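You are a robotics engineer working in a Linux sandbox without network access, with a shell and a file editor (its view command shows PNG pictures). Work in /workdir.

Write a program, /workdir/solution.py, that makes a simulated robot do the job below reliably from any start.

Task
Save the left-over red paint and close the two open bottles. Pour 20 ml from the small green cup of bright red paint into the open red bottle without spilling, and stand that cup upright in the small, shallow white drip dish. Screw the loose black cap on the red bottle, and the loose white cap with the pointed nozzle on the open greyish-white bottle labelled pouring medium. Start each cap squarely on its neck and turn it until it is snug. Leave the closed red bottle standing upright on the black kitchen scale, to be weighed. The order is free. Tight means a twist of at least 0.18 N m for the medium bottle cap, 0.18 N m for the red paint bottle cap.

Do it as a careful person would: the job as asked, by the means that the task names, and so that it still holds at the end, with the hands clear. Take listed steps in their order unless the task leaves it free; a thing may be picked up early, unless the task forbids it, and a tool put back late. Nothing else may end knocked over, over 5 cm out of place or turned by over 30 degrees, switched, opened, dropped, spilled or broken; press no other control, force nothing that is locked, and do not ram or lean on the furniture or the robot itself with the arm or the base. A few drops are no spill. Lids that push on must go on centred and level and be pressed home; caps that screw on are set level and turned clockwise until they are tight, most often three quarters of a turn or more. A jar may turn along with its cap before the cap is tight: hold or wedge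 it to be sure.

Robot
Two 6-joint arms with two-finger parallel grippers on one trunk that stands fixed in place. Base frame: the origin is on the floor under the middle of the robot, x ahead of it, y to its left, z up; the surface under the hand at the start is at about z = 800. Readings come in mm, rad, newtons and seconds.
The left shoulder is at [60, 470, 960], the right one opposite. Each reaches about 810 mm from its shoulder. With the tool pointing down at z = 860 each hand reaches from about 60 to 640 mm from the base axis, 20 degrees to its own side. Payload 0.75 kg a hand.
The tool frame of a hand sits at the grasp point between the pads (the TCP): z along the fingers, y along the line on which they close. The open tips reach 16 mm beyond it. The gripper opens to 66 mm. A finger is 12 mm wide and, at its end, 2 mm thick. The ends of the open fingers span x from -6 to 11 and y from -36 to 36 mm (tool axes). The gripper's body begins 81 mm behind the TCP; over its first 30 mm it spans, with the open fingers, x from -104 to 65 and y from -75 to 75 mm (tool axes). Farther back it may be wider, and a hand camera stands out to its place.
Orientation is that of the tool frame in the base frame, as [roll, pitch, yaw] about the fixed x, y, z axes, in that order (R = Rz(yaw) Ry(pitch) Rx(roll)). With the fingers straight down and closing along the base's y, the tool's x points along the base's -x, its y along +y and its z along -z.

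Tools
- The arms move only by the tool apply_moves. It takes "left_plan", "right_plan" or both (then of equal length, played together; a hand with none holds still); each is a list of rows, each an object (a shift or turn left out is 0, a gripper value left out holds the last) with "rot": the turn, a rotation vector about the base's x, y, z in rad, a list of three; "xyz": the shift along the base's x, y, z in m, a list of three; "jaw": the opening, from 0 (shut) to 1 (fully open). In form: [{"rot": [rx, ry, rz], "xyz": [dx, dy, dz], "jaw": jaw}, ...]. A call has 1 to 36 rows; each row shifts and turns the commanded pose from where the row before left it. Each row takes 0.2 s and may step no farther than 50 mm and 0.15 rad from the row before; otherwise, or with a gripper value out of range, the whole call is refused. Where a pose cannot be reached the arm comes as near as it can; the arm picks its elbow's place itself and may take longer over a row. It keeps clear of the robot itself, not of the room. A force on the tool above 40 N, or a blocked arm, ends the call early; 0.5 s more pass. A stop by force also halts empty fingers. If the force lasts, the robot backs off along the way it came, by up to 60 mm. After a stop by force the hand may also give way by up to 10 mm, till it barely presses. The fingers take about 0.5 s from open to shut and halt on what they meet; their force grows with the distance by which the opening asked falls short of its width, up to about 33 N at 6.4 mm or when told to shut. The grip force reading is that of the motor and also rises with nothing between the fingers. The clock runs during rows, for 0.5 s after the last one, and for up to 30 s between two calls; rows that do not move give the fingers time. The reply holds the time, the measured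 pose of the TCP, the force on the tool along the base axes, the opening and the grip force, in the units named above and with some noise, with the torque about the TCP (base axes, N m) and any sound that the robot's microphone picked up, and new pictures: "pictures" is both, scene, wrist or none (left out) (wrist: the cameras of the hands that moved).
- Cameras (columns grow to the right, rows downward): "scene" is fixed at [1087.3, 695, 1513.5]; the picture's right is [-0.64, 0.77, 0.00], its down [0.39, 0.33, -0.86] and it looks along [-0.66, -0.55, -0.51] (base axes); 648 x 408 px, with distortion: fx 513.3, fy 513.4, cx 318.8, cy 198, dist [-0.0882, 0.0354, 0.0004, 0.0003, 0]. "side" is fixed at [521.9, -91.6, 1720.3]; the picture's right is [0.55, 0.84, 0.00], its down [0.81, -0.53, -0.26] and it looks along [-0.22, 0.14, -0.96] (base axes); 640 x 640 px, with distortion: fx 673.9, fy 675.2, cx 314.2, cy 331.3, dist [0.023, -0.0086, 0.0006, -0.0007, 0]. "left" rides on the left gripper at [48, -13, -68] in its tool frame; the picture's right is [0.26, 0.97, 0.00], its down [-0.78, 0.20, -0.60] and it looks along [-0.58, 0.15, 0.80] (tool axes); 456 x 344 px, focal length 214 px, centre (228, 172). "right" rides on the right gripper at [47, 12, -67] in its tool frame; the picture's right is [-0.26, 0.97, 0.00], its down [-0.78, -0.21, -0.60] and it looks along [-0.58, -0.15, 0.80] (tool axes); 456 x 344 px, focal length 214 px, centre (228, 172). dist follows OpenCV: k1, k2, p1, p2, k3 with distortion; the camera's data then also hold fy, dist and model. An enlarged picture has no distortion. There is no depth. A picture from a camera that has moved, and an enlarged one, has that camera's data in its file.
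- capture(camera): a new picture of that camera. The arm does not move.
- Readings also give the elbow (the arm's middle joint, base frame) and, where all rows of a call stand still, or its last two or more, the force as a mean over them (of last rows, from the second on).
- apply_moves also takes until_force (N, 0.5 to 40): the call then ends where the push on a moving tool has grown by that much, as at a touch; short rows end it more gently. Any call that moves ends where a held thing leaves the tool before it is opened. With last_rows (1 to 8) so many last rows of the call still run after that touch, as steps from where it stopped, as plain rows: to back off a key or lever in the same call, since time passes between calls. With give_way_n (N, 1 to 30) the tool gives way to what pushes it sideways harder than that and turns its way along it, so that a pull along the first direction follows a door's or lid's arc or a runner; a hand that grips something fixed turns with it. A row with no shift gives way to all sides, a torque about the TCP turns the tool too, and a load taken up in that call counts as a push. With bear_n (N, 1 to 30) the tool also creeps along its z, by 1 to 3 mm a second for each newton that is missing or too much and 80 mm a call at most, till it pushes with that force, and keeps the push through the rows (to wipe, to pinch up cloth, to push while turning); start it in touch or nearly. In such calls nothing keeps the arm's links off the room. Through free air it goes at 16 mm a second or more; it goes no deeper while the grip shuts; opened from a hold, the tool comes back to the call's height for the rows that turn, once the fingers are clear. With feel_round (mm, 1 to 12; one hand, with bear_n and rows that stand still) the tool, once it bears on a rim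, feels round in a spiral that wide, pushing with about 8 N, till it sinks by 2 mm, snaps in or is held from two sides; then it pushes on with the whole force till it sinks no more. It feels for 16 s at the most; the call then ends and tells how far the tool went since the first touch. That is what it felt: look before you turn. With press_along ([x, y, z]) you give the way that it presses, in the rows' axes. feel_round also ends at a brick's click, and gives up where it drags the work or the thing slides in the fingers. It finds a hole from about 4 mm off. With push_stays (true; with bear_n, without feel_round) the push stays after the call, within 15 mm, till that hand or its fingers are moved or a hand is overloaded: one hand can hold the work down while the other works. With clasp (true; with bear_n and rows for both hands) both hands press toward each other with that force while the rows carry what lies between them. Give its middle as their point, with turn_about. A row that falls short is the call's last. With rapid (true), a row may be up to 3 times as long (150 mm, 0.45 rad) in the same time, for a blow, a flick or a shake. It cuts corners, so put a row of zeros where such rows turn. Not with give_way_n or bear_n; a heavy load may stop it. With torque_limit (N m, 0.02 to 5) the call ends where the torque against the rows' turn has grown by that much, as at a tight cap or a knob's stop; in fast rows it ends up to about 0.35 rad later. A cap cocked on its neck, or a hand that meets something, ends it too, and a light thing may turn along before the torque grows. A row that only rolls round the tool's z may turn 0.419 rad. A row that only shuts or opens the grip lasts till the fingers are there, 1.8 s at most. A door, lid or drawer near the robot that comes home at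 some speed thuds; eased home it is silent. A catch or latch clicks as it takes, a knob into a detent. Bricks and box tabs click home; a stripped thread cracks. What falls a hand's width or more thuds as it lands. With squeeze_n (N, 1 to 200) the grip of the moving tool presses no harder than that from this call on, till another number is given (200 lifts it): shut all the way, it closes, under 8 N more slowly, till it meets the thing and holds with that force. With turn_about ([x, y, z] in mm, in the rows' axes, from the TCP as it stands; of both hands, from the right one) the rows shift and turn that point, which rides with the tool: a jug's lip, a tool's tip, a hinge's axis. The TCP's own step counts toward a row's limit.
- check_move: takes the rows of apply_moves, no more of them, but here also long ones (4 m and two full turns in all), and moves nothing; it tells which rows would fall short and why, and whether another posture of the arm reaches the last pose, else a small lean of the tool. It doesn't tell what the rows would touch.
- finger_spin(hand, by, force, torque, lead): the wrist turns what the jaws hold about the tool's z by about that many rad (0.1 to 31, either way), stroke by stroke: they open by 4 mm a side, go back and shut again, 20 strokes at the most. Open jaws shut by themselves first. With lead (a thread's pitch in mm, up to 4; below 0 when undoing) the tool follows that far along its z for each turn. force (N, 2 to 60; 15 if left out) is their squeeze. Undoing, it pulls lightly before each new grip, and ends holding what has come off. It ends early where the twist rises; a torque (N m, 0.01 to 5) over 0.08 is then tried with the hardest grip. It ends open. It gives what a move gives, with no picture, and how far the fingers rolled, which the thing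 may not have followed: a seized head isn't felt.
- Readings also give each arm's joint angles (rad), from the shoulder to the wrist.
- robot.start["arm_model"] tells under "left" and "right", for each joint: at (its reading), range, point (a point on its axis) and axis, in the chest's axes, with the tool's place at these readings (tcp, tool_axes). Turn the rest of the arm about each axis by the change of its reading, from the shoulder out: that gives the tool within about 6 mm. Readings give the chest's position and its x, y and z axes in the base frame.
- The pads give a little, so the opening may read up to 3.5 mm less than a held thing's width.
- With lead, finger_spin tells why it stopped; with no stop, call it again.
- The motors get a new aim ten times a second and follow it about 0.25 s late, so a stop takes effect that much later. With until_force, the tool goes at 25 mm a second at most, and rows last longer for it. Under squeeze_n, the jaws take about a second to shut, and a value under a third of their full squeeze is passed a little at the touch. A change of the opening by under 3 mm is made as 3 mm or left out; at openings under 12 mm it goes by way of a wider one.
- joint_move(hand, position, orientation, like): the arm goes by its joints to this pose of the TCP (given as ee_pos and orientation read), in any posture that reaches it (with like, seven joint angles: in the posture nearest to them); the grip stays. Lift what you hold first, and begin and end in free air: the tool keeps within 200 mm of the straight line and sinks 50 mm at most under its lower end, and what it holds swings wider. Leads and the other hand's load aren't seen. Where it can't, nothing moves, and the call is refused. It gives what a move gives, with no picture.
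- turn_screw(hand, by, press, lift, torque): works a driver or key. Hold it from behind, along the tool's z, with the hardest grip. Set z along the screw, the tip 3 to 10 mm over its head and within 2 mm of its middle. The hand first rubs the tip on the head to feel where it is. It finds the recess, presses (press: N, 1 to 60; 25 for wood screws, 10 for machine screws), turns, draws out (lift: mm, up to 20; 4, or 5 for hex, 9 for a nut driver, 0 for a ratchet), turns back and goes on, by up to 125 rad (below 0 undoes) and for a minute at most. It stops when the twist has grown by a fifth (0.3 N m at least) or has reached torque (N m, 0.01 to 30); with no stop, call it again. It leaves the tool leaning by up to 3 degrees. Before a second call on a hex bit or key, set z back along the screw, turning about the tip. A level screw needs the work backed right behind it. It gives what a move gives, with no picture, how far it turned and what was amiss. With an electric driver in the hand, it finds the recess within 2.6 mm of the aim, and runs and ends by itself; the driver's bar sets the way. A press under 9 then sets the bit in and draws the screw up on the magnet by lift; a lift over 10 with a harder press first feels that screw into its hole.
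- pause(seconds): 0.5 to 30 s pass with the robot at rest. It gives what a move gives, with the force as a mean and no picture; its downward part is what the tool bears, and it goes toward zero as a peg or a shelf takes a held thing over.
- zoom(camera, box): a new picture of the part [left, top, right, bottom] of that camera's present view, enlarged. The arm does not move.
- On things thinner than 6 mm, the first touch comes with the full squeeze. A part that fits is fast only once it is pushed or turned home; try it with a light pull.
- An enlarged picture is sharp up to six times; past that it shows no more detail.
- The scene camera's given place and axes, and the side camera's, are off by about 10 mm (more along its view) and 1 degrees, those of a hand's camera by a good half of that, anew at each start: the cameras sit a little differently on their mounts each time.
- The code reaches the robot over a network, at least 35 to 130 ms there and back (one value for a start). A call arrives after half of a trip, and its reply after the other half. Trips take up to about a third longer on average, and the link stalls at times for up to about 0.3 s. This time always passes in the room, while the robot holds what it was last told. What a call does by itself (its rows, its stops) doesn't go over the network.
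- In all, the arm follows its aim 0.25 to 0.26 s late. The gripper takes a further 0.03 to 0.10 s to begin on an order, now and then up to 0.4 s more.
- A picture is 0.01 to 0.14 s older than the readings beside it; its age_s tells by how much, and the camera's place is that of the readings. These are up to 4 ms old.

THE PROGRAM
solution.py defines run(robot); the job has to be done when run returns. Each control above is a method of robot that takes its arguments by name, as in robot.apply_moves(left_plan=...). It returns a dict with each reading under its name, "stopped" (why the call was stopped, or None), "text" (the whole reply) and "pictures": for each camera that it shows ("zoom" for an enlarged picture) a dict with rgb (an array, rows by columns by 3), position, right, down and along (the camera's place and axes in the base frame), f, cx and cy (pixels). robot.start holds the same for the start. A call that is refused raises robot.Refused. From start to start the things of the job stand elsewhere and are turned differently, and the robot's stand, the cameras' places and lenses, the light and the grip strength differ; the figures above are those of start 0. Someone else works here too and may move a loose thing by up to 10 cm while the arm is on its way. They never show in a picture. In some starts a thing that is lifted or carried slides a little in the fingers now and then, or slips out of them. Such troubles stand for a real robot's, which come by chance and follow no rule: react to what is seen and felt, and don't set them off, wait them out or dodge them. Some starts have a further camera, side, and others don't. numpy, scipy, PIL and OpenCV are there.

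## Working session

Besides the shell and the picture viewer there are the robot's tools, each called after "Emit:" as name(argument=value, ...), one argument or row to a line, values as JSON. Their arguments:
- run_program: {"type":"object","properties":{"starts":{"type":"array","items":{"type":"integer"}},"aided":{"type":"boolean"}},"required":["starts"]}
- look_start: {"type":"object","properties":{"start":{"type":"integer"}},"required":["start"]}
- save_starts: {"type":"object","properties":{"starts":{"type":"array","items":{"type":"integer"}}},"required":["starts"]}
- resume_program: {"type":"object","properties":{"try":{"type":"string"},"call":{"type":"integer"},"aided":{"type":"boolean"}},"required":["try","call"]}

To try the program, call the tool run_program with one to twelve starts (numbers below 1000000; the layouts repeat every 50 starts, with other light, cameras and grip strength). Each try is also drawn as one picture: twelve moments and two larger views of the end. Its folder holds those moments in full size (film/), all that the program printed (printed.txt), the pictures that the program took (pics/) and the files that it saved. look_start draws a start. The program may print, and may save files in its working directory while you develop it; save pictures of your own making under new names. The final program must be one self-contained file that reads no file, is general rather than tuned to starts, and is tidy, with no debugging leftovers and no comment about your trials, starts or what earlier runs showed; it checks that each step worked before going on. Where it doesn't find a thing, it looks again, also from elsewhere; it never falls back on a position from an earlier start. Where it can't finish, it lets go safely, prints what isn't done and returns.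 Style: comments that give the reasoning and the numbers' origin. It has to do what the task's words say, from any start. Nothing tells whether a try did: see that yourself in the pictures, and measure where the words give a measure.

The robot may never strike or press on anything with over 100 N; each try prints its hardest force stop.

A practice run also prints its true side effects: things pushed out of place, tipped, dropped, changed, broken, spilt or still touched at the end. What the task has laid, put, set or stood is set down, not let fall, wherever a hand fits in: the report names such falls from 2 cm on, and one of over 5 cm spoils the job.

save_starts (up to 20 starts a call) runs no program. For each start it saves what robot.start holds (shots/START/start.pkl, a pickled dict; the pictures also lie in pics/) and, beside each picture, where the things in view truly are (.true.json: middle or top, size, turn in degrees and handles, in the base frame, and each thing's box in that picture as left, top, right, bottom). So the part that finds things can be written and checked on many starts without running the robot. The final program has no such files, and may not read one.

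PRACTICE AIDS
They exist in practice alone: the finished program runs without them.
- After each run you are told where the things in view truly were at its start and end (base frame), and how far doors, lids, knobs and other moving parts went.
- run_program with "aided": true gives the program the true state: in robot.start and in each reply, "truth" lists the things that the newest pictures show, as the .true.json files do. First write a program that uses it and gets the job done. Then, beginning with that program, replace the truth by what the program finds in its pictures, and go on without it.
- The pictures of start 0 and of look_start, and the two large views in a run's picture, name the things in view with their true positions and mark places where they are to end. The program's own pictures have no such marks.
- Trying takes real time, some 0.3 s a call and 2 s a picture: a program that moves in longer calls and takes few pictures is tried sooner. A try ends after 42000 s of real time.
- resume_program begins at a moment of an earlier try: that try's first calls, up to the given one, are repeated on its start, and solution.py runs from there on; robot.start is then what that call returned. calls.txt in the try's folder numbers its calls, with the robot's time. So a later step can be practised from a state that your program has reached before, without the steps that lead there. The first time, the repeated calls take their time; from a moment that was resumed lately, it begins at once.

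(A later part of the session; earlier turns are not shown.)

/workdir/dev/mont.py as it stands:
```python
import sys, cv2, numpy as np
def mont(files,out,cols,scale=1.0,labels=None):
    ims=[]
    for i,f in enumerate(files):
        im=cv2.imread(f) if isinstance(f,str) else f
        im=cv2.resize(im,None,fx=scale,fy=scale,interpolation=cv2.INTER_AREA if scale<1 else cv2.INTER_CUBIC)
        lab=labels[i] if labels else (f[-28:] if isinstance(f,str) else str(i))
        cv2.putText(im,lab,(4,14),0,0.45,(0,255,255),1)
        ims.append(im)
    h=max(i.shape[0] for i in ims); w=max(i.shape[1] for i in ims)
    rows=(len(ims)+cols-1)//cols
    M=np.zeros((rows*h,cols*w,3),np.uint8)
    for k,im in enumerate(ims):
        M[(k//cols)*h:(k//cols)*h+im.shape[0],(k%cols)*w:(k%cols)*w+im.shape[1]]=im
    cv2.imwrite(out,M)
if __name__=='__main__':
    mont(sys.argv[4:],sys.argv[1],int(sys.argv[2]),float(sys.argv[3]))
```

```bash
cd /workdir; cat dev/dbg.py; cat dev/mock.py; cat dev/mock_extra.py; cat dev/ed.py
```

```text
# ---- development helpers
import pickle, time, io, traceback, os
np.set_printoptions(suppress=True,precision=2,linewidth=170)
LOG=[]; TAG=['']; CALLS=[0]; MOVES=[]; NOTES=[]; JOB=[None]; TRUTH={}
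TRUE={'scale':'kitchen scale','cup':'red paint cup','dish':'shallow drip dish','red bottle':'red paint bottle','medium bottle':'pouring medium bottle','black cap':'red paint bottle cap','white cap':'medium bottle cap'}
class _Pickler(pickle.Pickler):
    def persistent_id(self,o):
        if o is ROBOT[0] and o is not None: return 'robot'
        if isinstance(o,type) and globals().get(o.__name__) is o and o.__name__ not in ('Rotation','product'): return 'class '+o.__name__
class _Unpickler(pickle.Unpickler):
    def persistent_load(self,k): return ROBOT[0] if k=='robot' else globals()[k[6:]]
ROBOT=[None]
def save(path,o):
    with open(path,'wb') as f: _Pickler(f).dump(o)
def restore(path): return _Unpickler(open(path,'rb')).load()
def now(): return JOB[0].link.readings.get('time_s',0) if JOB[0] else 0
def note(*a):
    NOTES.append('%6.1f #%d '%(now(),CALLS[0])+' '.join(str(x) for x in a))
    with open('notes.txt','a') as f: f.write(NOTES[-1]+'\n')
_take=Eyes.take
def _logged(self,name,box=None):
    v=_take(self,name,box); v.time=self.link.readings.get('time_s'); v.tag=TAG[0]; v.box=box; v.call=CALLS[0]; v.fits=[]
    LOG.append(v); return v
Eyes.take=_logged
_call=Link.call
def _counted(self,control,**a):
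    CALLS[0]+=1
    r=_call(self,control,**a)
    for t in r.get('truth') or []: TRUTH[t['name']]=dict(t,call=CALLS[0])
    if 'sound' in r.get('text','').lower() or 'hear' in r.get('text','').lower(): note('SOUND',[l for l in r['text'].split('\n') if 'sound' in l.lower() or 'hear' in l.lower()])
    return r
Link.call=_counted
_send=Arm.send
def _tracked(self,rows,**o):
    q0=self.read_joints(); s=None
    try: _send(self,rows,**o)
    except Trouble as e: s=str(e); note('STOPPED',s,self.pose.p); raise
    finally: MOVES.append(dict(arm=self.name,n=len(rows),q0=q0,q=self.read_joints(),cmd=self.command,lags=self.lags.copy(),pose=self.pose,gap=self.gap,o=o,stopped=s,F=self.reading('wrist_force'),T=self.reading('wrist_torque'),tag=TAG[0],t=now(),call=CALLS[0]))
Arm.send=_tracked
def vs_truth(thing):
    t=TRUTH.get(TRUE[thing.name])
    if not t or CALLS[0]-t['call']>5 or 'centre' not in t: return ''
    return 'true-mine %s tilt %s'%((np.array(t['centre'])-thing.pose.at(UP*thing.shape.height/2)).round(1),t.get('tilt'))
def _traced(cls,name,after=None):
    f=getattr(cls,name)
    def g(self,*a,**k):
        old=TAG[0]; TAG[0]=name+':'+','.join(getattr(x,'name','') for x in a if hasattr(x,'name')); n=len(LOG); t0=time.process_time()
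        before=a[0].pose if a and isinstance(a[0],Thing) else None
        try:
            r=f(self,*a,**k)
            note(TAG[0],after(self,a,r,before) if after else '','cpu %.0f'%(time.process_time()-t0) if time.process_time()-t0>4 else '')
            return r
        except Trouble as e:
            note(TAG[0],'TROUBLE',e); raise
        finally:
            if cls is World:
                for v in LOG[n:]: v.fits=[(t.shape,t.pose) for t in ([a[0]] if before else self.others())]
            TAG[0]=old
    setattr(cls,name,g)
def _m(self,a,r,before):
    d=a[0].pose.minus(before)
    return 'at %s moved %s %s deg tilt %.1f like %.2f %s'%(a[0].pose.p.round(1),d[:3].round(1),np.degrees(d[3:]).round(1),np.degrees(np.arccos(min(1,a[0].pose.axis[2]))),LIKE[0],vs_truth(a[0]))
LIKE=[0]
_like=World.likeness
def _l(self,*a):
    r=_like(self,*a); LIKE[0]=r[0]; return r
World.likeness=_l
_traced(World,'measure',_m); _traced(World,'measure_held',_m)
_traced(World,'refresh',lambda s,a,r,b:r)
_traced(World,'search',lambda s,a,r,b:'%s %s %s'%(r,a[0].pose and a[0].pose.p.round(),vs_truth(a[0]) if r else ''))
_traced(Arm,'jaws',lambda s,a,r,b:'%s %s -> %.1f F %s'%(s.name,a,s.gap,s.reading('finger_force')))
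for _n in ('carry','put','release','take'): _traced(Hands,_n)
_traced(Job,'weigh',lambda s,a,r,b:'%s %s'%(r,a[0][0]))
_traced(Job,'tip',lambda s,a,r,b:'%.1f -> %.1f'%(a[2],a[3]))
_bear=Arm.bear
def _b(self,*a,**k):
    p0=self.pose.p; r0=self.rolled; r=_bear(self,*a,**k)
    note('  bear',self.name,np.round(a,2),k,'moved',(self.pose.p-p0).round(1),'z %.1f rolled %.2f'%(self.pose.p[2],self.rolled-r0),'T',self.reading('wrist_torque'),r and r[24:70]); return r
Arm.bear=_b
_settle=Arm.settle
def _s(self,goal,*a,**k):
    n=CALLS[0]; off=Pose(k.get('point',a[1] if len(a)>1 else (0,0,0))); m0=(goal*off).minus(self.pose*off); _settle(self,goal,*a,**k); m=(goal*off).minus(self.pose*off)
    note('  settle',self.name,(goal*off).p.round(),m0[:3].round(1),'->',m[:3].round(1),'%.1fdeg'%np.degrees(norm(m[3:])),'n',CALLS[0]-n,'F',np.round(self.reading('wrist_force')))
Arm.settle=_s
def light(v):
    w=View.__new__(View); w.__dict__.update({k:x for k,x in v.__dict__.items() if k!='edges'})
    w.rgb=cv2.imencode('.jpg',v.rgb,[cv2.IMWRITE_JPEG_QUALITY,96,cv2.IMWRITE_JPEG_SAMPLING_FACTOR,cv2.IMWRITE_JPEG_SAMPLING_FACTOR_444])[1]; return w
def dump():
    save('log.pkl',[light(v) for v in LOG]); save('moves.pkl',MOVES)
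RESUME=None; STOP=None
_steps=Job.steps
def _steps_(self):
    JOB[0]=self; steps=_steps(self); first=0
    def wrapped(k,n,f):
        def g():
            if k==STOP: raise KeyboardInterrupt
            note('=====',k,n)
            if k: save('state_%d.pkl'%k,(self,k,CALLS[0]))
            return f()
        return g
    return [(n,wrapped(k,n,f)) for k,(n,f) in enumerate(steps)][getattr(self,'first',0):]
Job.steps=_steps_
_run=run; _Job=Job
def run(robot):
    ROBOT[0]=robot
    if RESUME:
        job,k,CALLS[0]=restore(RESUME); job.first=k; job.link.readings.update(robot.start)
        Job.__init__=lambda self,robot:None
        Job.__new__=lambda cls,*a:job if a else object.__new__(cls)
    try: _run(robot)
    except KeyboardInterrupt: pass
    except Exception: print(traceback.format_exc()[-900:])
    finally: dump(); print('time',now(),'calls',CALLS[0],'pics',len(LOG),'cpu',round(time.process_time()))
"""Planner test with ideal arms and perfect knowledge."""
from layouts import *
import lib, traceback
TRUE={'scale':'kitchen scale','cup':'red paint cup','dish':'shallow drip dish','red bottle':'red paint bottle','medium bottle':'pouring medium bottle','black cap':'red paint bottle cap','white cap':'medium bottle cap'}
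class Robot:
    class Refused(Exception): pass
    def __init__(s,start): s.start=pickle.load(open(f'/workdir/shots/{start}/start.pkl','rb'))
    def pause(s,seconds): return {}
EV=[]; ST={}
def joints(self):
    if not hasattr(self,'q'): self.q=Arm.read_joints0(self); self.g=66
    return self.q.copy()
Arm.read_joints0=Arm.read_joints; Arm.read_joints=lambda self,pose=None: joints(self)
Arm.gap=property(lambda self:(joints(self),self.g)[1])
def follow(self,path,rest=1):
    W=ST['job'].world
    room=Room(W,self,[self.load] if self.load else [])
    for q in path:
        if (q<self.kin.low).any() or (q>self.kin.high).any(): EV.append('RANGE')
        if not ST.get('close'):
            c=room.clearance(q,self.g)
            if c<ST['least'][0] and not (self.g==66 and c>-3 and -self.kin.forward(q).axis[2]<0.2 and self.kin.forward(q).p[2]<900 or self.kin.forward(q).p[2]>950 and ST['step'].startswith('close') and c>-3): ST['least']=(float(round(c,1)),ST['step'],self.name)
        self.command=self.q=np.array(q); ST['rows']+=1
Arm.follow=Arm.play=follow
Arm.reset=lambda self,q: follow(self,[q])
def jaws(self,gap,squeeze=200):
    self.g=gap
    if gap==0:
        t=self.load
        if t.carrier: self.g=35.; return
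        z=t.pose.inverse().at(self.pose.at(PAD))[2]
        self.g=2*np.interp(z,t.shape.heights,t.shape.radii.mean(1))-2
        EV.append('%s:%s%.1f'%(self.name[0].upper(),t.name.split()[0][:3],np.arccos(-self.pose.axis[2].clip(-1,1))))
Arm.jaws=jaws
Eyes.look=lambda *a: None
def survey(self):
    [a.reset(a.parking) for a in self.arms.values()]; self.ready=True
Eyes.survey=survey
def find_all(self,*a):
    for n,t in self.things.items():
        if t.pose is None and not t.joined:
            d=ST['T'][TRUE[n]]; t.pose=Pose(np.r_[d['centre'][:2],800],rot_z(np.radians(d.get('yaw',0)+{'cup':19,'scale':90}.get(n,0))))
    rng=ST['rng']
    if rng and not ST.get('moved'):
        ST['moved']=1
        t=self.things[rng.choice(['cup','red bottle','medium bottle','black cap','white cap','dish'])]
        for _ in range(100):
            p=t.pose.p+heading(rng.uniform(0,6.3))*rng.uniform(40,100); sc=self.things['scale'].pose.p
            if sc[0]-150+t.shape.radius<p[0]<sc[0]+200 and all(norm(o.pose.at(o.shape.skin)[:,:2]-p[:2]).min()>t.shape.radius+15 for o in self.others(t)) and self.on_surface(p)[2]==800:
                t.pose=Pose(p,t.pose.R); EV.append('moved '+t.name); break
World.find_all=find_all; Eyes.quarters=lambda *a:[]
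World.refresh=lambda *a,**k: False
World.measure=lambda *a,**k: None
World.measure_held=lambda *a,**k: None
Job.weigh=lambda *a: 150
def dose(self,arm,pouring,poured):
    self.tip(arm,pouring,0,60,20); EV.append('q45=%.1f,%.1f'%tuple(arm.joints[3:5])); self.tip(arm,pouring,60,80,20); self.tip(arm,pouring,80,0,20)
Job.dose=dose
exec(open('/workdir/dev/mock_extra.py').read())
_lk=Planner.lookouts
def lk(*a):
    q=list(_lk(*a))
    if len(q)<2: EV.append('LOOKOUTS%d'%len(q))
    return q
Planner.lookouts=lk
_steps=Job.steps
def steps(self):
    ST['job']=self
    def wrap_(n,f):
        def g():
            ST['step']=n; EV.append('|'); return f()
        return g
    return [(n,wrap_(n,f)) for n,f in _steps(self)]
Job.steps=steps
if __name__=='__main__':
  for s in eval(sys.argv[1]):
    EV.clear(); ST.clear(); ST.update(T=layout(s%50),least=(99,),rows=0,rng=np.random.default_rng(s) if s>=50 else None); t0=time.time()
    try: lib.run(Robot(s%50))
    except Exception: traceback.print_exc()
    print(s,' '.join(EV),ST['least'],ST['rows'],'rows %.0fs'%(time.time()-t0),flush=True)
def bear(self,n,angle=0,**k):
    if not angle:
        if self.load.carrier is self:
            b=[a.load for a in ST['job'].arms.values() if a is not self][0]
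            self.follow([self.kin.inverse(self.pose.shifted(UP*(b.pose.p[2]+b.shape.height-9.4-self.load.pose.p[2])),self.joints)]); ST['tw']=0
        return None
    self.follow([self.joints+self.roll(angle)]); ST['tw']+=angle
    return 'torque grew' if ST['tw']>6 else None
Arm.bear=bear
def edit(p,*pairs):
    p='/workdir/dev/'+p; s=open(p).read()
    for a,b in pairs:
        assert s.count(a)==1,(p,a,s.count(a))
        s=s.replace(a,b)
    open(p,'w').write(s)
def between(p,a,b,new):
    p='/workdir/dev/'+p; s=open(p).read(); i=s.index(a); j=s.index(b,i) if b else len(s)
    open(p,'w').write(s[:i]+new+s[j:])
```

```bash
cd /workdir; grep -n "home" runs/026_start0/solution.py; grep -n -A16 "def medium_home" runs/026_start0/solution.py; grep -n -A12 "def spots" runs/026_start0/solution.py; ls runs/029_start62; cat runs/029_start62/printed.txt; tail -15 runs/029_start62/notes.txt; tail -5 runs/029_start62/calls.txt
```

```text
925:        self.rest, self.home = None, None  # its pose when standing, and where the robot first took it from
1651:            arm.load, thing.home = thing, thing.home or thing.pose
1789:                ("put the medium bottle back", self.medium_home),
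1802:    def medium_home(self):
1804:        home = self.medium.home
1805:        if home and norm(self.medium.pose.p - home.p) > 30:
1806:            places = self.planner.spots(self.medium, np.add.outer(home.p[:2], [0, -15, 15]))
1808:                self.bring(self.medium, places[0], bearing(home.R[:, 0]) + np.array([0, -0.12, 0.12]))
1802:    def medium_home(self):
1803-        """It was only moved to be worked on, so it goes back where it stood, facing as it did."""
1804-        home = self.medium.home
1805-        if home and norm(self.medium.pose.p - home.p) > 30:
1806-            places = self.planner.spots(self.medium, np.add.outer(home.p[:2], [0, -15, 15]))
1807-            if places:
1808-                self.bring(self.medium, places[0], bearing(home.R[:, 0]) + np.array([0, -0.12, 0.12]))
1809-
1810-    def last_look(self):
1811-        self.look_around()
1812-        self.cup_to_dish()
1813-        self.red_to_scale()
1814-
1815-    # -------- pouring
1816-
1817-    def weigh(self, cameras):
1818-        """The scale's reading or None, from the first of the cameras that shows it; that one moves to the front."""
1447:    def spots(self, thing, grid=None):
1448-        """Free places for a thing on the strip, or on another grid; near and roomy ones first."""
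1449-        places = np.array([(x, y, TABLE_Z) for x, y in product(*(self.strip if grid is None else grid))])
1450-        cloud = Room(self.world, thing.carrier or self.free_arms()[0], [thing]).cloud
1451-        cloud = cloud[cloud[:, 2] < TABLE_Z + 250]
1452-        room = norm(places[:, None, :2] - cloud[:, :2]).min(1) - thing.shape.radius
1453-        order = np.argsort(norm(places - thing.pose.p) + 3 * np.maximum(0, 60 - room))
1454-        return [place for place in places[order[room[order] > 20]] if self.world.on_surface(place)[2] == TABLE_Z]
1455-
1456-    def transfer(self, thing, pose, place, yaws=AROUND):
1457-        """The best stance in which to take a thing at a pose, so as to stand it at a place."""
1458-        options = []
1459-        for arm in self.free_arms():
calls.txt
film
film.png
notes.txt
pics
printed.txt
solution.py
state_1.pkl
state_2.pkl
state_3.pkl
state_4.pkl
state_5.pkl
state_6.pkl
20.5 ml poured
Trying to close the red bottle: the black cap sits askew in the fingers
 766.2 #499 measure_held:white cap,right at [ 448.5 -153.9  984.3] moved [-1.2 -0.7  0.4] [-0.6  2.3  0. ] deg tilt 2.3 like 0.29 true-mine [ 1.5  2.8 -0.1] tilt 3 
 766.2 #502 measure:medium bottle,right at [ 476.5 -152.   800.4] moved [1.3 1.8 0.3] [0.8 1.  0. ] deg tilt 0.5 like 0.30 true-mine [ 2.7  3.2 -0.4] tilt 0 
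 774.5 #506   settle right [ 478. -152.  972.] [-1.   0.9  0.3] -> [-0.5 -0.1 -0.1] 0.3deg n 3 F [-6. -5. -2.]
 780.1 #510   settle right [ 478. -152.  964.] [-1.3 -0.5 -2.3] -> [-0.7 -1.5 -0.7] 0.3deg n 3 F [-3. -3. -7.]
 783.7 #512 jaws: right (0,) -> 35.8 F 22.1 
 786.7 #513   bear right [6] {} moved [ 0.1 -0.2 -6.5] z 971.2 rolled 0.00 T [-0.62, 0.37, -0.03] None
 792.4 #514   bear right [5.  2.5] {'torque_limit': 0.3} moved [-0.7  0.7 -3. ] z 968.2 rolled 2.49 T [-0.4, -0.03, 0.08] None
 793.8 #515 jaws: right (0,) -> 35.9 F 21.6 
 800.0 #516   bear right [5.   2.91] {'torque_limit': 0.3} moved [-0.2  0.3 -2.5] z 965.6 rolled 2.25 T [-0.36, 0.45, -0.26]  hand): the torque grew by the amount asked; t
 801.5 #517 jaws: right (66.0,) -> 65.8 F 0.1 
 809.0 #520 release:right  
 810.4 #521 jaws: left (66.0,) -> 66.0 F 0.1 
 821.5 #525 release:left  
 821.5 #527 measure:medium bottle at [ 477.9 -152.6  800. ] moved [ 2.  -0.3  0. ] [0. 0. 0.] deg tilt 0.0 like 0.39 true-mine [  2.1   3.6 -17.1] tilt 0 
 821.5 #527 ===== 6 see that all is still in place
531 822.4 s zoom
532 822.5 s zoom
533 822.8 s zoom
534 823.0 s zoom
535 823.1 s zoom
```

```bash
cd /workdir; grep -n -E "=====|bear|TROUBLE|STOPPED|SOUND" runs/029_start61/notes.txt | cut -c1-220; echo; grep -E "=====|bear|TROUBLE|STOPPED|SOUND" runs/029_start64/notes.txt | cut -c1-220; free -m
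```

```text
1:   0.0 #0 ===== 0 find the things
9:  61.6 #29 ===== 1 pour 20 ml into the red bottle
96: 305.4 #168 ===== 2 stand the cup in the dish
110: 341.5 #193 ===== 3 close the red bottle
177: 559.2 #329   bear right [6] {} moved [-1.  -0.3 -6.9] z 960.6 rolled 0.00 T [-0.53, 0.3, 0.03] None
178: 565.0 #330   bear right [5.  2.5] {'torque_limit': 0.3} moved [ 0.2  0.2 -1.8] z 958.8 rolled 2.50 T [-0.71, 0.33, 0.03] None
180: 572.5 #332   bear right [5.  2.9] {'torque_limit': 0.3} moved [ 0.2 -1.2 -2.5] z 956.3 rolled 2.22 T [-0.28, 0.04, -0.01]  hand): the torque grew by the amount asked; t
186: 595.3 #343 ===== 4 stand the red bottle on the scale
207: 651.9 #384 ===== 5 close the medium bottle
218: 687.2 #404 STOPPED the right arm was stopped in row 5 (right hand): the held thing left the tool; the commanded pose is now the measured one [ 418.57 -140.9   982.71]
219: 687.2 #404 carry:right TROUBLE the right arm was stopped in row 5 (right hand): the held thing left the tool; the commanded pose is now the measured one
220: 687.2 #404 put:right TROUBLE the right arm was stopped in row 5 (right hand): the held thing left the tool; the commanded pose is now the measured one
224: 696.1 #416 ===== 5 close the medium bottle
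270: 853.5 #521   bear right [6] {} moved [ 0.1 -0.  -0. ] z 978.4 rolled -0.00 T [-0.37, 0.26, -0.01] None
271: 870.5 #522   bear right [6] {'feel_round': 4} moved [2.9 3.5 0.6] z 979.0 rolled 0.04 T [-0.06, -0.34, -0.04] None
280: 901.2 #543   bear right [6] {} moved [-0.2 -0.1 -0.5] z 978.2 rolled -0.00 T [-0.11, 0.28, 0.01] None
281: 906.4 #544   bear right [6] {'feel_round': 4} moved [ 1.   0.5 -8.2] z 970.0 rolled 0.01 T [-0.24, -0.08, -0.03]  hand): it sank and bears again, or is held fr
282: 912.4 #545   bear right [5.  2.5] {'torque_limit': 0.3} moved [-1.1 -1.  -2.5] z 967.5 rolled 2.51 T [-0.1, -0.09, 0.08] None
284: 920.3 #547   bear right [5.   2.88] {'torque_limit': 0.3} moved [-0.4  2.5 -2.3] z 965.2 rolled 2.22 T [-0.35, 0.16, -0.17]  hand): the torque grew by the amount asked; t
290: 944.2 #558 ===== 6 see that all is still in place

   0.0 #0 ===== 0 find the things
  62.2 #29 ===== 1 pour 20 ml into the red bottle
 313.8 #172 ===== 2 stand the cup in the dish
 342.9 #194 ===== 3 close the red bottle
 464.1 #273   bear right [6] {} moved [-0.4 -0.4 -6. ] z 958.1 rolled -0.00 T [-0.64, 0.16, -0.04] None
 469.9 #274   bear right [5.  2.5] {'torque_limit': 0.3} moved [-0.3 -0.4 -2.3] z 955.8 rolled 2.49 T [-0.62, -0.01, 0.08] None
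 478.1 #276   bear right [5.   2.91] {'torque_limit': 0.3} moved [-1.5  1.3 -3.7] z 952.0 rolled 2.40 T [-0.18, 0.08, -0.19]  hand): the torque grew by the amount asked; t
 500.7 #287 ===== 4 stand the red bottle on the scale
 548.1 #321 ===== 5 close the medium bottle
 675.5 #405   bear right [6] {} moved [-0.1 -0.1  0. ] z 978.3 rolled 0.00 T [0.14, -0.34, -0.07] None
 692.7 #406   bear right [6] {'feel_round': 4} moved [ 3.6  2.8 -0.4] z 977.9 rolled 0.02 T [-0.24, -0.59, -0.09] None
 731.5 #437   bear right [6] {} moved [-0.2 -0.1 -0. ] z 978.1 rolled -0.00 T [0.43, -0.28, -0.04] None
 737.1 #438   bear right [6] {'feel_round': 4} moved [ 2.8  1.6 -9.3] z 968.8 rolled 0.01 T [-0.29, 0.46, 0.06]  hand): it sank and bears again, or is held fr
 743.0 #439   bear right [5.  2.5] {'torque_limit': 0.3} moved [ 0.1  0.3 -2.4] z 966.4 rolled 2.49 T [-0.23, 0.4, 0.1] None
 750.5 #441   bear right [5.   2.89] {'torque_limit': 0.3} moved [ 0.6  0.1 -1.7] z 964.7 rolled 2.30 T [-0.27, 0.46, -0.19]  hand): the torque grew by the amount asked; t
 772.6 #452 ===== 6 see that all is still in place
               total        used        free      shared  buff/cache   available
Mem:            3984         284        3733          13         182        3700
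Swap:              0           0           0
```

```bash
cd /workdir; sed -n 255,290p runs/029_start61/notes.txt | cut -c1-230; echo; sed -n '/===== 5/,$p' runs/029_start64/notes.txt | cut -c1-230
```

```text
 801.1 #490 refresh:right,white cap False 
 801.1 #493 measure:white cap,right at [ 367.1 -250.5  800. ] moved [-0.1 -0.2  0. ] [0. 0. 0.] deg tilt 0.0 like 0.34 true-mine [ 2.9  0.5 -0.8] tilt 0 
 809.5 #498   settle right [ 367. -251.  869.] [-2.7 -0.4 -1.5] -> [-0.4  0.3  0.1] 0.5deg n 4 F [-8. -4.  2.]
 813.1 #500   settle right [ 367. -251.  820.] [-0.1 -1.4 -1. ] -> [-0.1  0.4  0.1] 0.1deg n 1 F [2. 5. 6.]
 816.1 #501 jaws: right (0, 15) -> 35.5 F 13.0 
 818.1 #502   settle right [ 367. -252.  838.] [-0.   0.7  0.5] -> [-0.   0.7  0.5] 0.3deg n 0 F [ -1.  -2. -10.]
 818.1 #502 take:white cap  
 821.8 #503   settle right [ 367. -253. 1005.] [ 0.  -1.8 -1.7] -> [ 0.  -1.8 -1.7] 0.2deg n 0 F [ 1. -1. -9.]
 832.0 #505   settle right [ 370. -122. 1005.] [ 1.3 -0.   1.2] -> [ 1.3 -0.   1.2] 0.5deg n 0 F [-10. -12.  -4.]
 832.0 #505 carry:right  
 832.0 #509 measure_held:white cap,right at [ 367.8 -122.6  985.5] moved [-0.4 -0.3  0.4] [-0.5  0.   0. ] deg tilt 0.8 like 0.33 true-mine [ 0.9  0.4 -1.2] tilt 0 
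 832.0 #512 measure:medium bottle,right at [ 394.1 -114.1  800.2] moved [-0.6  0.1  0.3] [ 0.3  0.6 -0. ] deg tilt 0.4 like 0.32 true-mine [ 2.6  1.7 -0.2] tilt 0 
 839.9 #514   settle right [ 395. -113.  972.] [ 0.8 -1.  -0.4] -> [-0.5  0.1 -0.3] 0.1deg n 1 F [-8. -8. -1.]
 846.4 #518   settle right [ 395. -113.  964.] [-0.4  0.7 -1.3] -> [ 0.5 -0.4  2.3] 0.3deg n 3 F [-8. -8. -3.]
 850.1 #520 jaws: right (0,) -> 35.2 F 31.3 
 853.5 #521   bear right [6] {} moved [ 0.1 -0.  -0. ] z 978.4 rolled -0.00 T [-0.37, 0.26, -0.01] None
 870.5 #522   bear right [6] {'feel_round': 4} moved [2.9 3.5 0.6] z 979.0 rolled 0.04 T [-0.06, -0.34, -0.04] None
 874.3 #524   settle right [ 394. -108. 1005.] [0.9 0.8 2.3] -> [0.9 0.8 2.3] 0.3deg n 0 F [-7. -7. -8.]
 877.8 #526   settle right [ 372. -122. 1005.] [ 5.2 -3.5 13. ] -> [-0.5 -0.9  2.8] 0.2deg n 1 F [ -2.  -1. -10.]
 877.8 #526 carry:right  
 877.8 #530 measure_held:white cap,right at [ 371.2 -121.9  984.7] moved [0.4 0.  0.2] [ 0.4 -0.7  0. ] deg tilt 0.5 like 0.29 true-mine [ 1.  -0.1 -0.5] tilt 1 
 877.8 #533 measure:medium bottle,right at [ 394.9 -112.9  801.4] moved [0.3 0.9 1.3] [ 0.1 -0.  -0. ] deg tilt 0.2 like 0.33 true-mine [ 2.   0.6 -1.4] tilt 0 
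 888.8 #537   settle right [ 395. -112.  973.] [-0.6 -1.4 12.1] -> [0.4 0.5 0.2] 0.4deg n 3 F [ 2. -0. -6.]
 894.0 #540   settle right [ 395. -112.  965.] [-0.2 -1.4  4.2] -> [0.1 0.4 0.1] 0.2deg n 2 F [10. 12. -0.]
 898.0 #542 jaws: right (0,) -> 35.2 F 31.7 
 901.2 #543   bear right [6] {} moved [-0.2 -0.1 -0.5] z 978.2 rolled -0.00 T [-0.11, 0.28, 0.01] None
 906.4 #544   bear right [6] {'feel_round': 4} moved [ 1.   0.5 -8.2] z 970.0 rolled 0.01 T [-0.24, -0.08, -0.03]  hand): it sank and bears again, or is held fr
 912.4 #545   bear right [5.  2.5] {'torque_limit': 0.3} moved [-1.1 -1.  -2.5] z 967.5 rolled 2.51 T [-0.1, -0.09, 0.08] None
 914.0 #546 jaws: right (0,) -> 35.4 F 32.4 
 920.3 #547   bear right [5.   2.88] {'torque_limit': 0.3} moved [-0.4  2.5 -2.3] z 965.2 rolled 2.22 T [-0.35, 0.16, -0.17]  hand): the torque grew by the amount asked; t
 922.1 #548 jaws: right (66.0,) -> 66.0 F 0.0 
 930.5 #551 release:right  
 932.4 #552 jaws: left (66.0,) -> 66.0 F 0.0 
 944.2 #556 release:left  
 944.2 #558 measure:medium bottle at [ 396.6 -111.5  800. ] moved [0.1 0.1 0. ] [0. 0. 0.] deg tilt 0.0 like 0.38 true-mine [  1.4   1.5 -17.1] tilt 0 
 944.2 #558 ===== 6 see that all is still in place

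 548.1 #321 ===== 5 close the medium bottle
 560.4 #322 jaws: right (66.0,) -> 65.9 F 0.0 
 566.5 #325   settle right [ 475. -219. 1003.] [ 2.5  0.5 -5. ] -> [-1.  -0.5 -0.3] 0.1deg n 2 F [-1.  0.  4.]
 566.5 #328 refresh:right,medium bottle False 
 566.5 #331 measure:medium bottle,right at [ 487.4 -211.5  800. ] moved [-0.1 -0.2  0. ] [0. 0. 0.] deg tilt 0.0 like 0.36 true-mine [-3.4 11.5  0. ] tilt 0 
 572.7 #334   settle right [ 479. -217.  988.] [-2.5 -2.1 -8.9] -> [-0.4 -0.7  0.4] 0.1deg n 2 F [1. 1. 5.]
 578.4 #338   settle right [ 485. -213.  964.] [0.8 1.1 0.7] -> [-0.2  0.6 -0.4] 0.4deg n 3 F [-16.  -9.  -5.]
 580.2 #339 jaws: right (0, 25) -> 31.3 F 22.0 
 583.5 #341   settle right [ 487. -213.  985.] [0.9 0.4 8.1] -> [ 0.3  0.1 -1. ] 0.2deg n 1 F [  2.   0. -10.]
 583.5 #341 take:medium bottle  
 585.6 #342   settle right [ 483. -160.  986.] [-0.1  0.1  3.2] -> [-0.1  0.1  3.2] 0.3deg n 0 F [-18. -14.  -9.]
 586.6 #343   settle right [ 483. -160.  985.] [-0.4  0.2 -1. ] -> [-0.4  0.2 -1. ] 0.3deg n 0 F [ -1.  -1. -13.]
 586.6 #343 carry:right  
 586.6 #346 refresh:right False 
 586.6 #349 measure_held:medium bottle,right at [ 485.3 -160.2  821.2] moved [0.3 0.2 0.9] [ 0.3 -0.1  0. ] deg tilt 0.0 like 0.33 true-mine [-4.3 12.2  0.8] tilt 0 
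 592.2 #351   settle right [ 485. -159.  813.] [-0.  -0.9  2.2] -> [ 0.3 -0.6  0.8] 0.3deg n 1 F [-17. -14.  -8.]
 598.1 #355   settle right [ 485. -159.  805.] [1.8 0.4 1.8] -> [-0.7 -0.3  0.7] 0.1deg n 3 F [5. 3. 2.]
 601.8 #357 jaws: right (66.0,) -> 65.9 F 0.0 
 609.0 #360 release:right  
 609.0 #360 put:right  
 609.0 #362 measure:medium bottle at [ 484.3 -159.   800. ] moved [-0.5  0.2  0. ] [0. 0. 0.] deg tilt 0.0 like 0.39 true-mine [-4.3 12.   0. ] tilt 0 
 610.9 #363 jaws: left (66.0,) -> 65.6 F 0.0 
 617.9 #365   settle left [ 445. -100.  892.] [ 2.4 -0.3  3.6] -> [ 0.9 -0.2  2.5] 0.5deg n 1 F [-7.  9.  5.]
 617.9 #368 refresh:left,medium bottle False 
 617.9 #371 measure:medium bottle,left at [ 484.2 -158.4  800. ] moved [-0.1  0.6  0. ] [0. 0. 0.] deg tilt 0.0 like 0.34 true-mine [-4.2 11.4  0. ] tilt 0 
 621.3 #372   settle left [ 453. -112.  890.] [ 0.5 -0.2  1.1] -> [ 0.5 -0.2  1.1] 0.7deg n 0 F [-10.  14.   6.]
 623.7 #373   settle left [ 479. -151.  886.] [0.  0.  0.7] -> [0.  0.  0.7] 0.5deg n 0 F [-12.  19.   6.]
 625.4 #374 jaws: left (0, 28) -> 58.3 F 21.8 
 627.9 #376 jaws: right (66.0,) -> 65.9 F 0.1 
 632.7 #378   settle right [ 373. -259.  884.] [-2.5 -1.9 -5.9] -> [1.9 0.2 1.4] 0.6deg n 1 F [-2. -1.  3.]
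 632.7 #381 refresh:right,white cap False 
 632.7 #384 measure:white cap,right at [ 372.3 -259.4  800. ] moved [-0.2 -0.1  0. ] [0. 0. 0.] deg tilt 0.0 like 0.39 true-mine [-2.3  9.4 -0.8] tilt 0 
 636.3 #385   settle right [ 372. -259.  869.] [-0.5 -0.5 -0.8] -> [-0.5 -0.5 -0.8] 0.4deg n 0 F [3. 2. 6.]
 638.8 #386   settle right [ 372. -259.  820.] [ 0.6  0.4 -0.3] -> [ 0.6  0.4 -0.3] 0.1deg n 0 F [2. 2. 7.]
 641.0 #387 jaws: right (0, 15) -> 36.2 F 13.1 
 643.0 #388   settle right [ 372. -260.  838.] [-2.1 -1.1  0.5] -> [-2.1 -1.1  0.5] 0.1deg n 0 F [ -3.  -2. -10.]
 643.0 #388 take:white cap  
 646.6 #389   settle right [ 374. -259. 1005.] [-0.9 -0.1 -1.5] -> [-0.9 -0.1 -1.5] 0.6deg n 0 F [ -1.  -2. -11.]
 652.9 #390   settle right [ 417. -211. 1005.] [ 1.5 -0.3  0.9] -> [ 1.5 -0.3  0.9] 0.4deg n 0 F [-12.  -9.  -4.]
 659.1 #391   settle right [ 461. -163. 1005.] [-0.4  0.2  2.2] -> [-0.4  0.2  2.2] 0.3deg n 0 F [-21. -17.  -9.]
 659.1 #391 carry:right  
 659.1 #395 measure_held:white cap,right at [ 460.6 -162.2  984.1] moved [ 0.6 -0.5  0.4] [0.1 1.  0. ] deg tilt 0.6 like 0.26 true-mine [-4.9 11.2  0.1] tilt 1 
 659.1 #398 measure:medium bottle,right at [ 485.  -160.   800.5] moved [-1.9 -0.2  0.6] [0.5 0.7 0. ] deg tilt 0.3 like 0.31 true-mine [-4.2 11.7 -0.5] tilt 0 
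 665.4 #400   settle right [ 485. -159.  973.] [ 1.5 -2.3  0.2] -> [-0.4 -0.6  1.1] 0.3deg n 1 F [-0.  0.  1.]
 668.6 #402   settle right [ 485. -159.  965.] [-1.5  0.5  2.7] -> [-0.1  0.2 -2.1] 0.3deg n 1 F [17. 12.  3.]
 672.5 #404 jaws: right (0,) -> 36.2 F 21.6 
 675.5 #405   bear right [6] {} moved [-0.1 -0.1  0. ] z 978.3 rolled 0.00 T [0.14, -0.34, -0.07] None
 692.7 #406   bear right [6] {'feel_round': 4} moved [ 3.6  2.8 -0.4] z 977.9 rolled 0.02 T [-0.24, -0.59, -0.09] None
 704.9 #414   settle right [ 482. -159. 1006.] [ 7.6 -0.9  6.8] -> [ 4.   3.4 11.8] 2.3deg n 6 F [-21. -14.  -9.]
 711.8 #419   settle right [ 457. -166. 1006.] [ 6.3 -2.8 20.7] -> [-0.5  1.2  3.3] 0.6deg n 4 F [24. 17.  7.]
 711.8 #419 carry:right  
 711.8 #423 measure_held:white cap,right at [ 457.7 -167.7  985.5] moved [-0.   0.4  0.6] [ 1.6 -1.7 -0. ] deg tilt 1.4 like 0.26 true-mine [-5.5 11.2 -1.3] tilt 4 
 711.8 #426 measure:medium bottle,right at [ 482.2 -159.   800.2] moved [-0.5  3.  -0.8] [ 0.6 -0.   0. ] deg tilt 0.3 like 0.32 true-mine [-3.2  9.4  0.8] tilt 1 
 720.4 #430   settle right [ 482. -160.  972.] [3.4 1.8 7.8] -> [1.9 0.6 4.1] 1.1deg n 3 F [3. 2. 2.]
 725.0 #434   settle right [ 482. -160.  964.] [2.6 1.2 3.3] -> [1.5 0.8 2.4] 0.2deg n 3 F [25. 19.  6.]
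 728.5 #436 jaws: right (0,) -> 35.9 F 22.0 
 731.5 #437   bear right [6] {} moved [-0.2 -0.1 -0. ] z 978.1 rolled -0.00 T [0.43, -0.28, -0.04] None
 737.1 #438   bear right [6] {'feel_round': 4} moved [ 2.8  1.6 -9.3] z 968.8 rolled 0.01 T [-0.29, 0.46, 0.06]  hand): it sank and bears again, or is held fr
 743.0 #439   bear right [5.  2.5] {'torque_limit': 0.3} moved [ 0.1  0.3 -2.4] z 966.4 rolled 2.49 T [-0.23, 0.4, 0.1] None
 744.4 #440 jaws: right (0,) -> 35.6 F 20.2 
 750.5 #441   bear right [5.   2.89] {'torque_limit': 0.3} moved [ 0.6  0.1 -1.7] z 964.7 rolled 2.30 T [-0.27, 0.46, -0.19]  hand): the torque grew by the amount asked; t
 752.1 #442 jaws: right (66.0,) -> 65.9 F 0.0 
 759.7 #445 release:right  
 761.4 #446 jaws: left (66.0,) -> 65.9 F 0.0 
 772.6 #450 release:left  
 772.6 #452 measure:medium bottle at [ 484.  -163.2  800. ] moved [ 1.4 -4.2  0. ] [0. 0. 0.] deg tilt 0.0 like 0.36 true-mine [ -4.   12.2 -17.1] tilt 0 
 772.6 #452 ===== 6 see that all is still in place
```

```bash
cd /workdir; cat dev/mv2.py; python3 dev/mv2.py 029_start64 398-440 2>&1 | cut -c1-240
```

```text
from off import *
M=restore(rundir(sys.argv[1])+'/moves.pkl'); a,b=map(int,sys.argv[2].split('-')); prev={}
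for m in M:
    c0=prev.get(m['arm'],m['cmd']); prev[m['arm']]=m['cmd']
    if a<=m['call']<=b: print(m['call'],m['arm'][0],'%2d'%m['n'],m['pose'].p.round(1),'dcmd',((m['cmd']-c0)*1000).round().astype(int),'dq',((m['q']-m['q0'])*1000).round().astype(int),'cmd-q',((m['cmd']-m['q'])*1000).round().astype(int))
399 r 10 [ 483.9 -156.5  990.3] dcmd [ -25  105 -143    5   39  -26] dq [ -22  110 -150    6   45  -32] cmd-q [ -4  -5 -20   1   7  -2]
400 r  3 [ 485.8 -158.3  989.4] dcmd [-5  0  0 -1  0 11] dq [-6  1  1  2 -3  9] cmd-q [ -3  -7 -21  -2  10   1]
401 r  7 [ 486.8 -159.4  979.9] dcmd [  1 -49  62  -3 -52  -5] dq [  0 -10  49  -6 -46   0] cmd-q [ -2 -46  -8   1   4  -4]
402 r  3 [ 485.4 -159.1  984.6] dcmd [  3   0 -21   3  15  -2] dq [ 0 -4 -8  4 12 -2] cmd-q [  0 -42 -21  -1   8  -4]
403 r  9 [ 484.7 -158.3  978.3] dcmd [  1  40  36  -1 -26   0] dq [  2  -4  28   0 -26   0] cmd-q [ -1   2 -12  -2   8  -4]
404 r  4 [ 484.7 -158.3  978.3] dcmd [0 0 0 0 0 0] dq [ 0  0  0 -1  0  0] cmd-q [ -1   2 -12  -1   7  -4]
407 r 10 [ 481.6 -158.6  970.1] dcmd [  -3   17 -106    0   87    0] dq [ -4  46 -55  19  90 -20] cmd-q [ -7 -28 -63  -4  26  -3]
408 r  7 [ 474.  -157.8  999.3] dcmd [   0   28 -143    0  140    0] dq [   6    9 -113   11  125   -3] cmd-q [-13  -9 -93 -15  41   0]
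409 r  3 [ 473.9 -156.7  990.8] dcmd [ 0 13  6  5 -4  4] dq [ 0 15  2  3 -2 -2] cmd-q [-13 -11 -89 -13  38   6]
410 r  3 [ 476.  -159.3  990.9] dcmd [ -7   0  -5 -14   5   5] dq [-3  4 -7 -8  5  9] cmd-q [-16 -15 -87 -19  38   2]
411 r  3 [ 477.2 -162.5  992. ] dcmd [-3  0 -6 -6  5 -8] dq [-3  1 -5 -9 10 -3] cmd-q [-16 -16 -88 -17  33  -4]
412 r  3 [ 476.3 -160.6  994.3] dcmd [ 0  0 -2 16  1 -1] dq [ 0  0 -7 11  4 -6] cmd-q [-16 -16 -82 -12  31   1]
413 r  3 [ 477.4 -162.1  994.3] dcmd [  0   0   0 -13  -1   6] dq [-1  1 -1 -7  1  2] cmd-q [-15 -16 -81 -18  30   4]
414 r  3 [ 477.6 -162.1  994.3] dcmd [ 1  0 -1 -1  1  2] dq [ 0  1 -2  0  1  2] cmd-q [-14 -17 -80 -19  30   5]
415 r  7 [ 451.1 -163.4  985.4] dcmd [  33 -219  360   -3 -216   24] dq [  31 -166  318   -4 -198   21] cmd-q [-12 -70 -37 -18  11   8]
416 r  3 [ 453.5 -169.7 1004. ] dcmd [-16 -28 -24  -1  16   3] dq [-12 -39   3  -3   0   3] cmd-q [-16 -60 -64 -16  27   8]
417 r  3 [ 454.  -168.6  994.3] dcmd [ 0 60 -2  7  0  0] dq [ 0 22 -4  4  2  6] cmd-q [-16 -21 -63 -14  25   2]
418 r  3 [ 454.4 -168.8  998.4] dcmd [  0   0 -17  -6  17  -7] dq [  0   4 -21  -2  20  -6] cmd-q [-15 -26 -59 -18  22   1]
419 r  3 [ 457.9 -167.4 1002.8] dcmd [  0 -48  15   0 -30   0] dq [  0  -8  -2  -4 -18   1] cmd-q [-15 -66 -42 -14  10  -1]
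427 r 10 [ 479.1 -161.1  981.8] dcmd [ -20  150 -134    5   34  -19] dq [ -17  116 -127    3   33  -14] cmd-q [-18 -32 -48 -12  11  -6]
428 r  3 [ 481.5 -161.3  985.6] dcmd [ -2   0 -19   2   6  -7] dq [ -3  -1 -12   1   1 -13] cmd-q [-16 -31 -55 -11  16   0]
429 r  3 [ 480.7 -160.   985.7] dcmd [ 7  0  2  1  3 14] dq [ 3  1 -1  1  1 11] cmd-q [-13 -31 -52 -11  19   3]
430 r  3 [ 480.6 -160.   985.5] dcmd [-1  0 -1  0  3 -8] dq [ 0  0  0  0  1 -3] cmd-q [-14 -32 -53 -11  22  -1]
431 r  2 [ 479.8 -160.6  978.4] dcmd [ -1 -49  64   0 -53  -2] dq [  0 -13  47   1 -40  -3] cmd-q [-14 -67 -36 -12   8   0]
432 r  3 [ 480.7 -160.2  979.3] dcmd [ -1   0 -15  -1  -2   1] dq [ 0 -3  2 -1 -8  2] cmd-q [-15 -64 -53 -12  14  -1]
433 r  3 [ 480.9 -160.1  979.7] dcmd [-1  0  6  0  0  0] dq [-1 -1  0  1 -1  0] cmd-q [-15 -63 -48 -13  15   0]
434 r  3 [ 480.8 -160.4  979.2] dcmd [ 0  0  1 -1  0  0] dq [ 0 -1  4  0 -2  0] cmd-q [-15 -62 -51 -14  18   0]
435 r  7 [ 479.9 -160.4  978.2] dcmd [  0  42  33  -1 -19   1] dq [ 1 -3  8  1 -5  0] cmd-q [-16 -18 -26 -16   3   0]
436 r  4 [ 480.1 -160.2  978.1] dcmd [0 0 0 0 0 0] dq [ 0  1 -2  0  0  0] cmd-q [-16 -19 -24 -16   3   0]
440 r  4 [ 482.7 -158.5  966.4] dcmd [  15   28  -61  -34   48 2503] dq [ 0  1 -2  0  2  3] cmd-q [-14 -44 -30 -15  10  -1]
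```

```bash
cd /workdir; cat dev/show.py dev/off.py
```

```text
"""show.py RUN calls(a-b,c,...)|tag cols size"""
from off import *
V=load(sys.argv[1]); cols=int(sys.argv[3]); size=int(sys.argv[4])
def want(v):
    for w in sys.argv[2].split(','):
        if w[0].isdigit():
            a=w.split('-')
            if int(a[0])<=v.call<=int(a[-1]): return True
        elif v.tag.startswith(w): return True
vs=[v for v in V if want(v)][eval('np.s_['+sys.argv[5]+']') if len(sys.argv)>5 else np.s_[:]]
ims=[]
for v in vs:
    im=cv2.resize(np.clip(bgr(v)*1.3,0,255).astype(np.uint8),None,fx=1.5,fy=1.5,interpolation=cv2.INTER_CUBIC)
    for sh,p in v.fits: draw(v,sh,p,1.5,im=im)
    im=cv2.resize(im,(size,int(v.rgb.shape[0]*size/v.rgb.shape[1])),interpolation=cv2.INTER_AREA); h=int(size*.8)
    if im.shape[0]>h: im=cv2.resize(im,(int(size*h/im.shape[0]),h),interpolation=cv2.INTER_AREA)
    ims.append(cv2.copyMakeBorder(im,0,h-im.shape[0],0,size-im.shape[1],cv2.BORDER_CONSTANT))
mont(ims,'dev/m1.png',cols,1,[f'#{v.call} {v.tag} {v.name}' for v in vs]); print(len(vs))
import sys,pickle,glob,json,time; sys.path.insert(0,'/workdir/dev')
from lib import *
import lib
from mont import mont
np.set_printoptions(suppress=True,precision=2,linewidth=170)
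class _U(pickle.Unpickler):
    def persistent_load(self,k): return None if k=='robot' else getattr(lib,k[6:])
def restore(p): return _U(open(p,'rb')).load()
def rundir(r): return r if '/' in r else sorted(glob.glob('/workdir/runs/'+r+'*'))[0]
def load(run):
    V=restore(rundir(run)+'/log.pkl')
    for v in V: v.rgb=cv2.imdecode(v.rgb,1)
    return V
def bgr(v): return v.rgb[...,::-1].copy()
def draw(v,shape,pose,scale=2,col=(0,255,0),im=None,gain=1.4):
    if im is None: im=cv2.resize(np.clip(bgr(v)*gain,0,255).astype(np.uint8),None,fx=scale,fy=scale,interpolation=cv2.INTER_CUBIC)
    P,_=shape.outline(pose.inverse().at(v.pose.p))
    for u in (v.pixels(pose.at(P))+.5)*scale-.5:
        if abs(u).max()<1e4: cv2.circle(im,(int(u[0]*16),int(u[1]*16)),14,col,-1,cv2.LINE_AA,4)
    return im
def crop(im,v,c,rad,scale,size=400):
    u=(v.pixels(c)+.5)*scale; r=v.f*rad/norm(c-v.pose.p)*scale
    M=np.array([[size/2/r,0,size/2-u[0]*size/2/r],[0,size/2/r,size/2-u[1]*size/2/r]])
    return cv2.warpAffine(im,M,(size,size),flags=cv2.INTER_LINEAR)
```

```bash
cd /workdir; python3 dev/show.py 029_start64 392-398,420-426 4 480
```

```text
14
```

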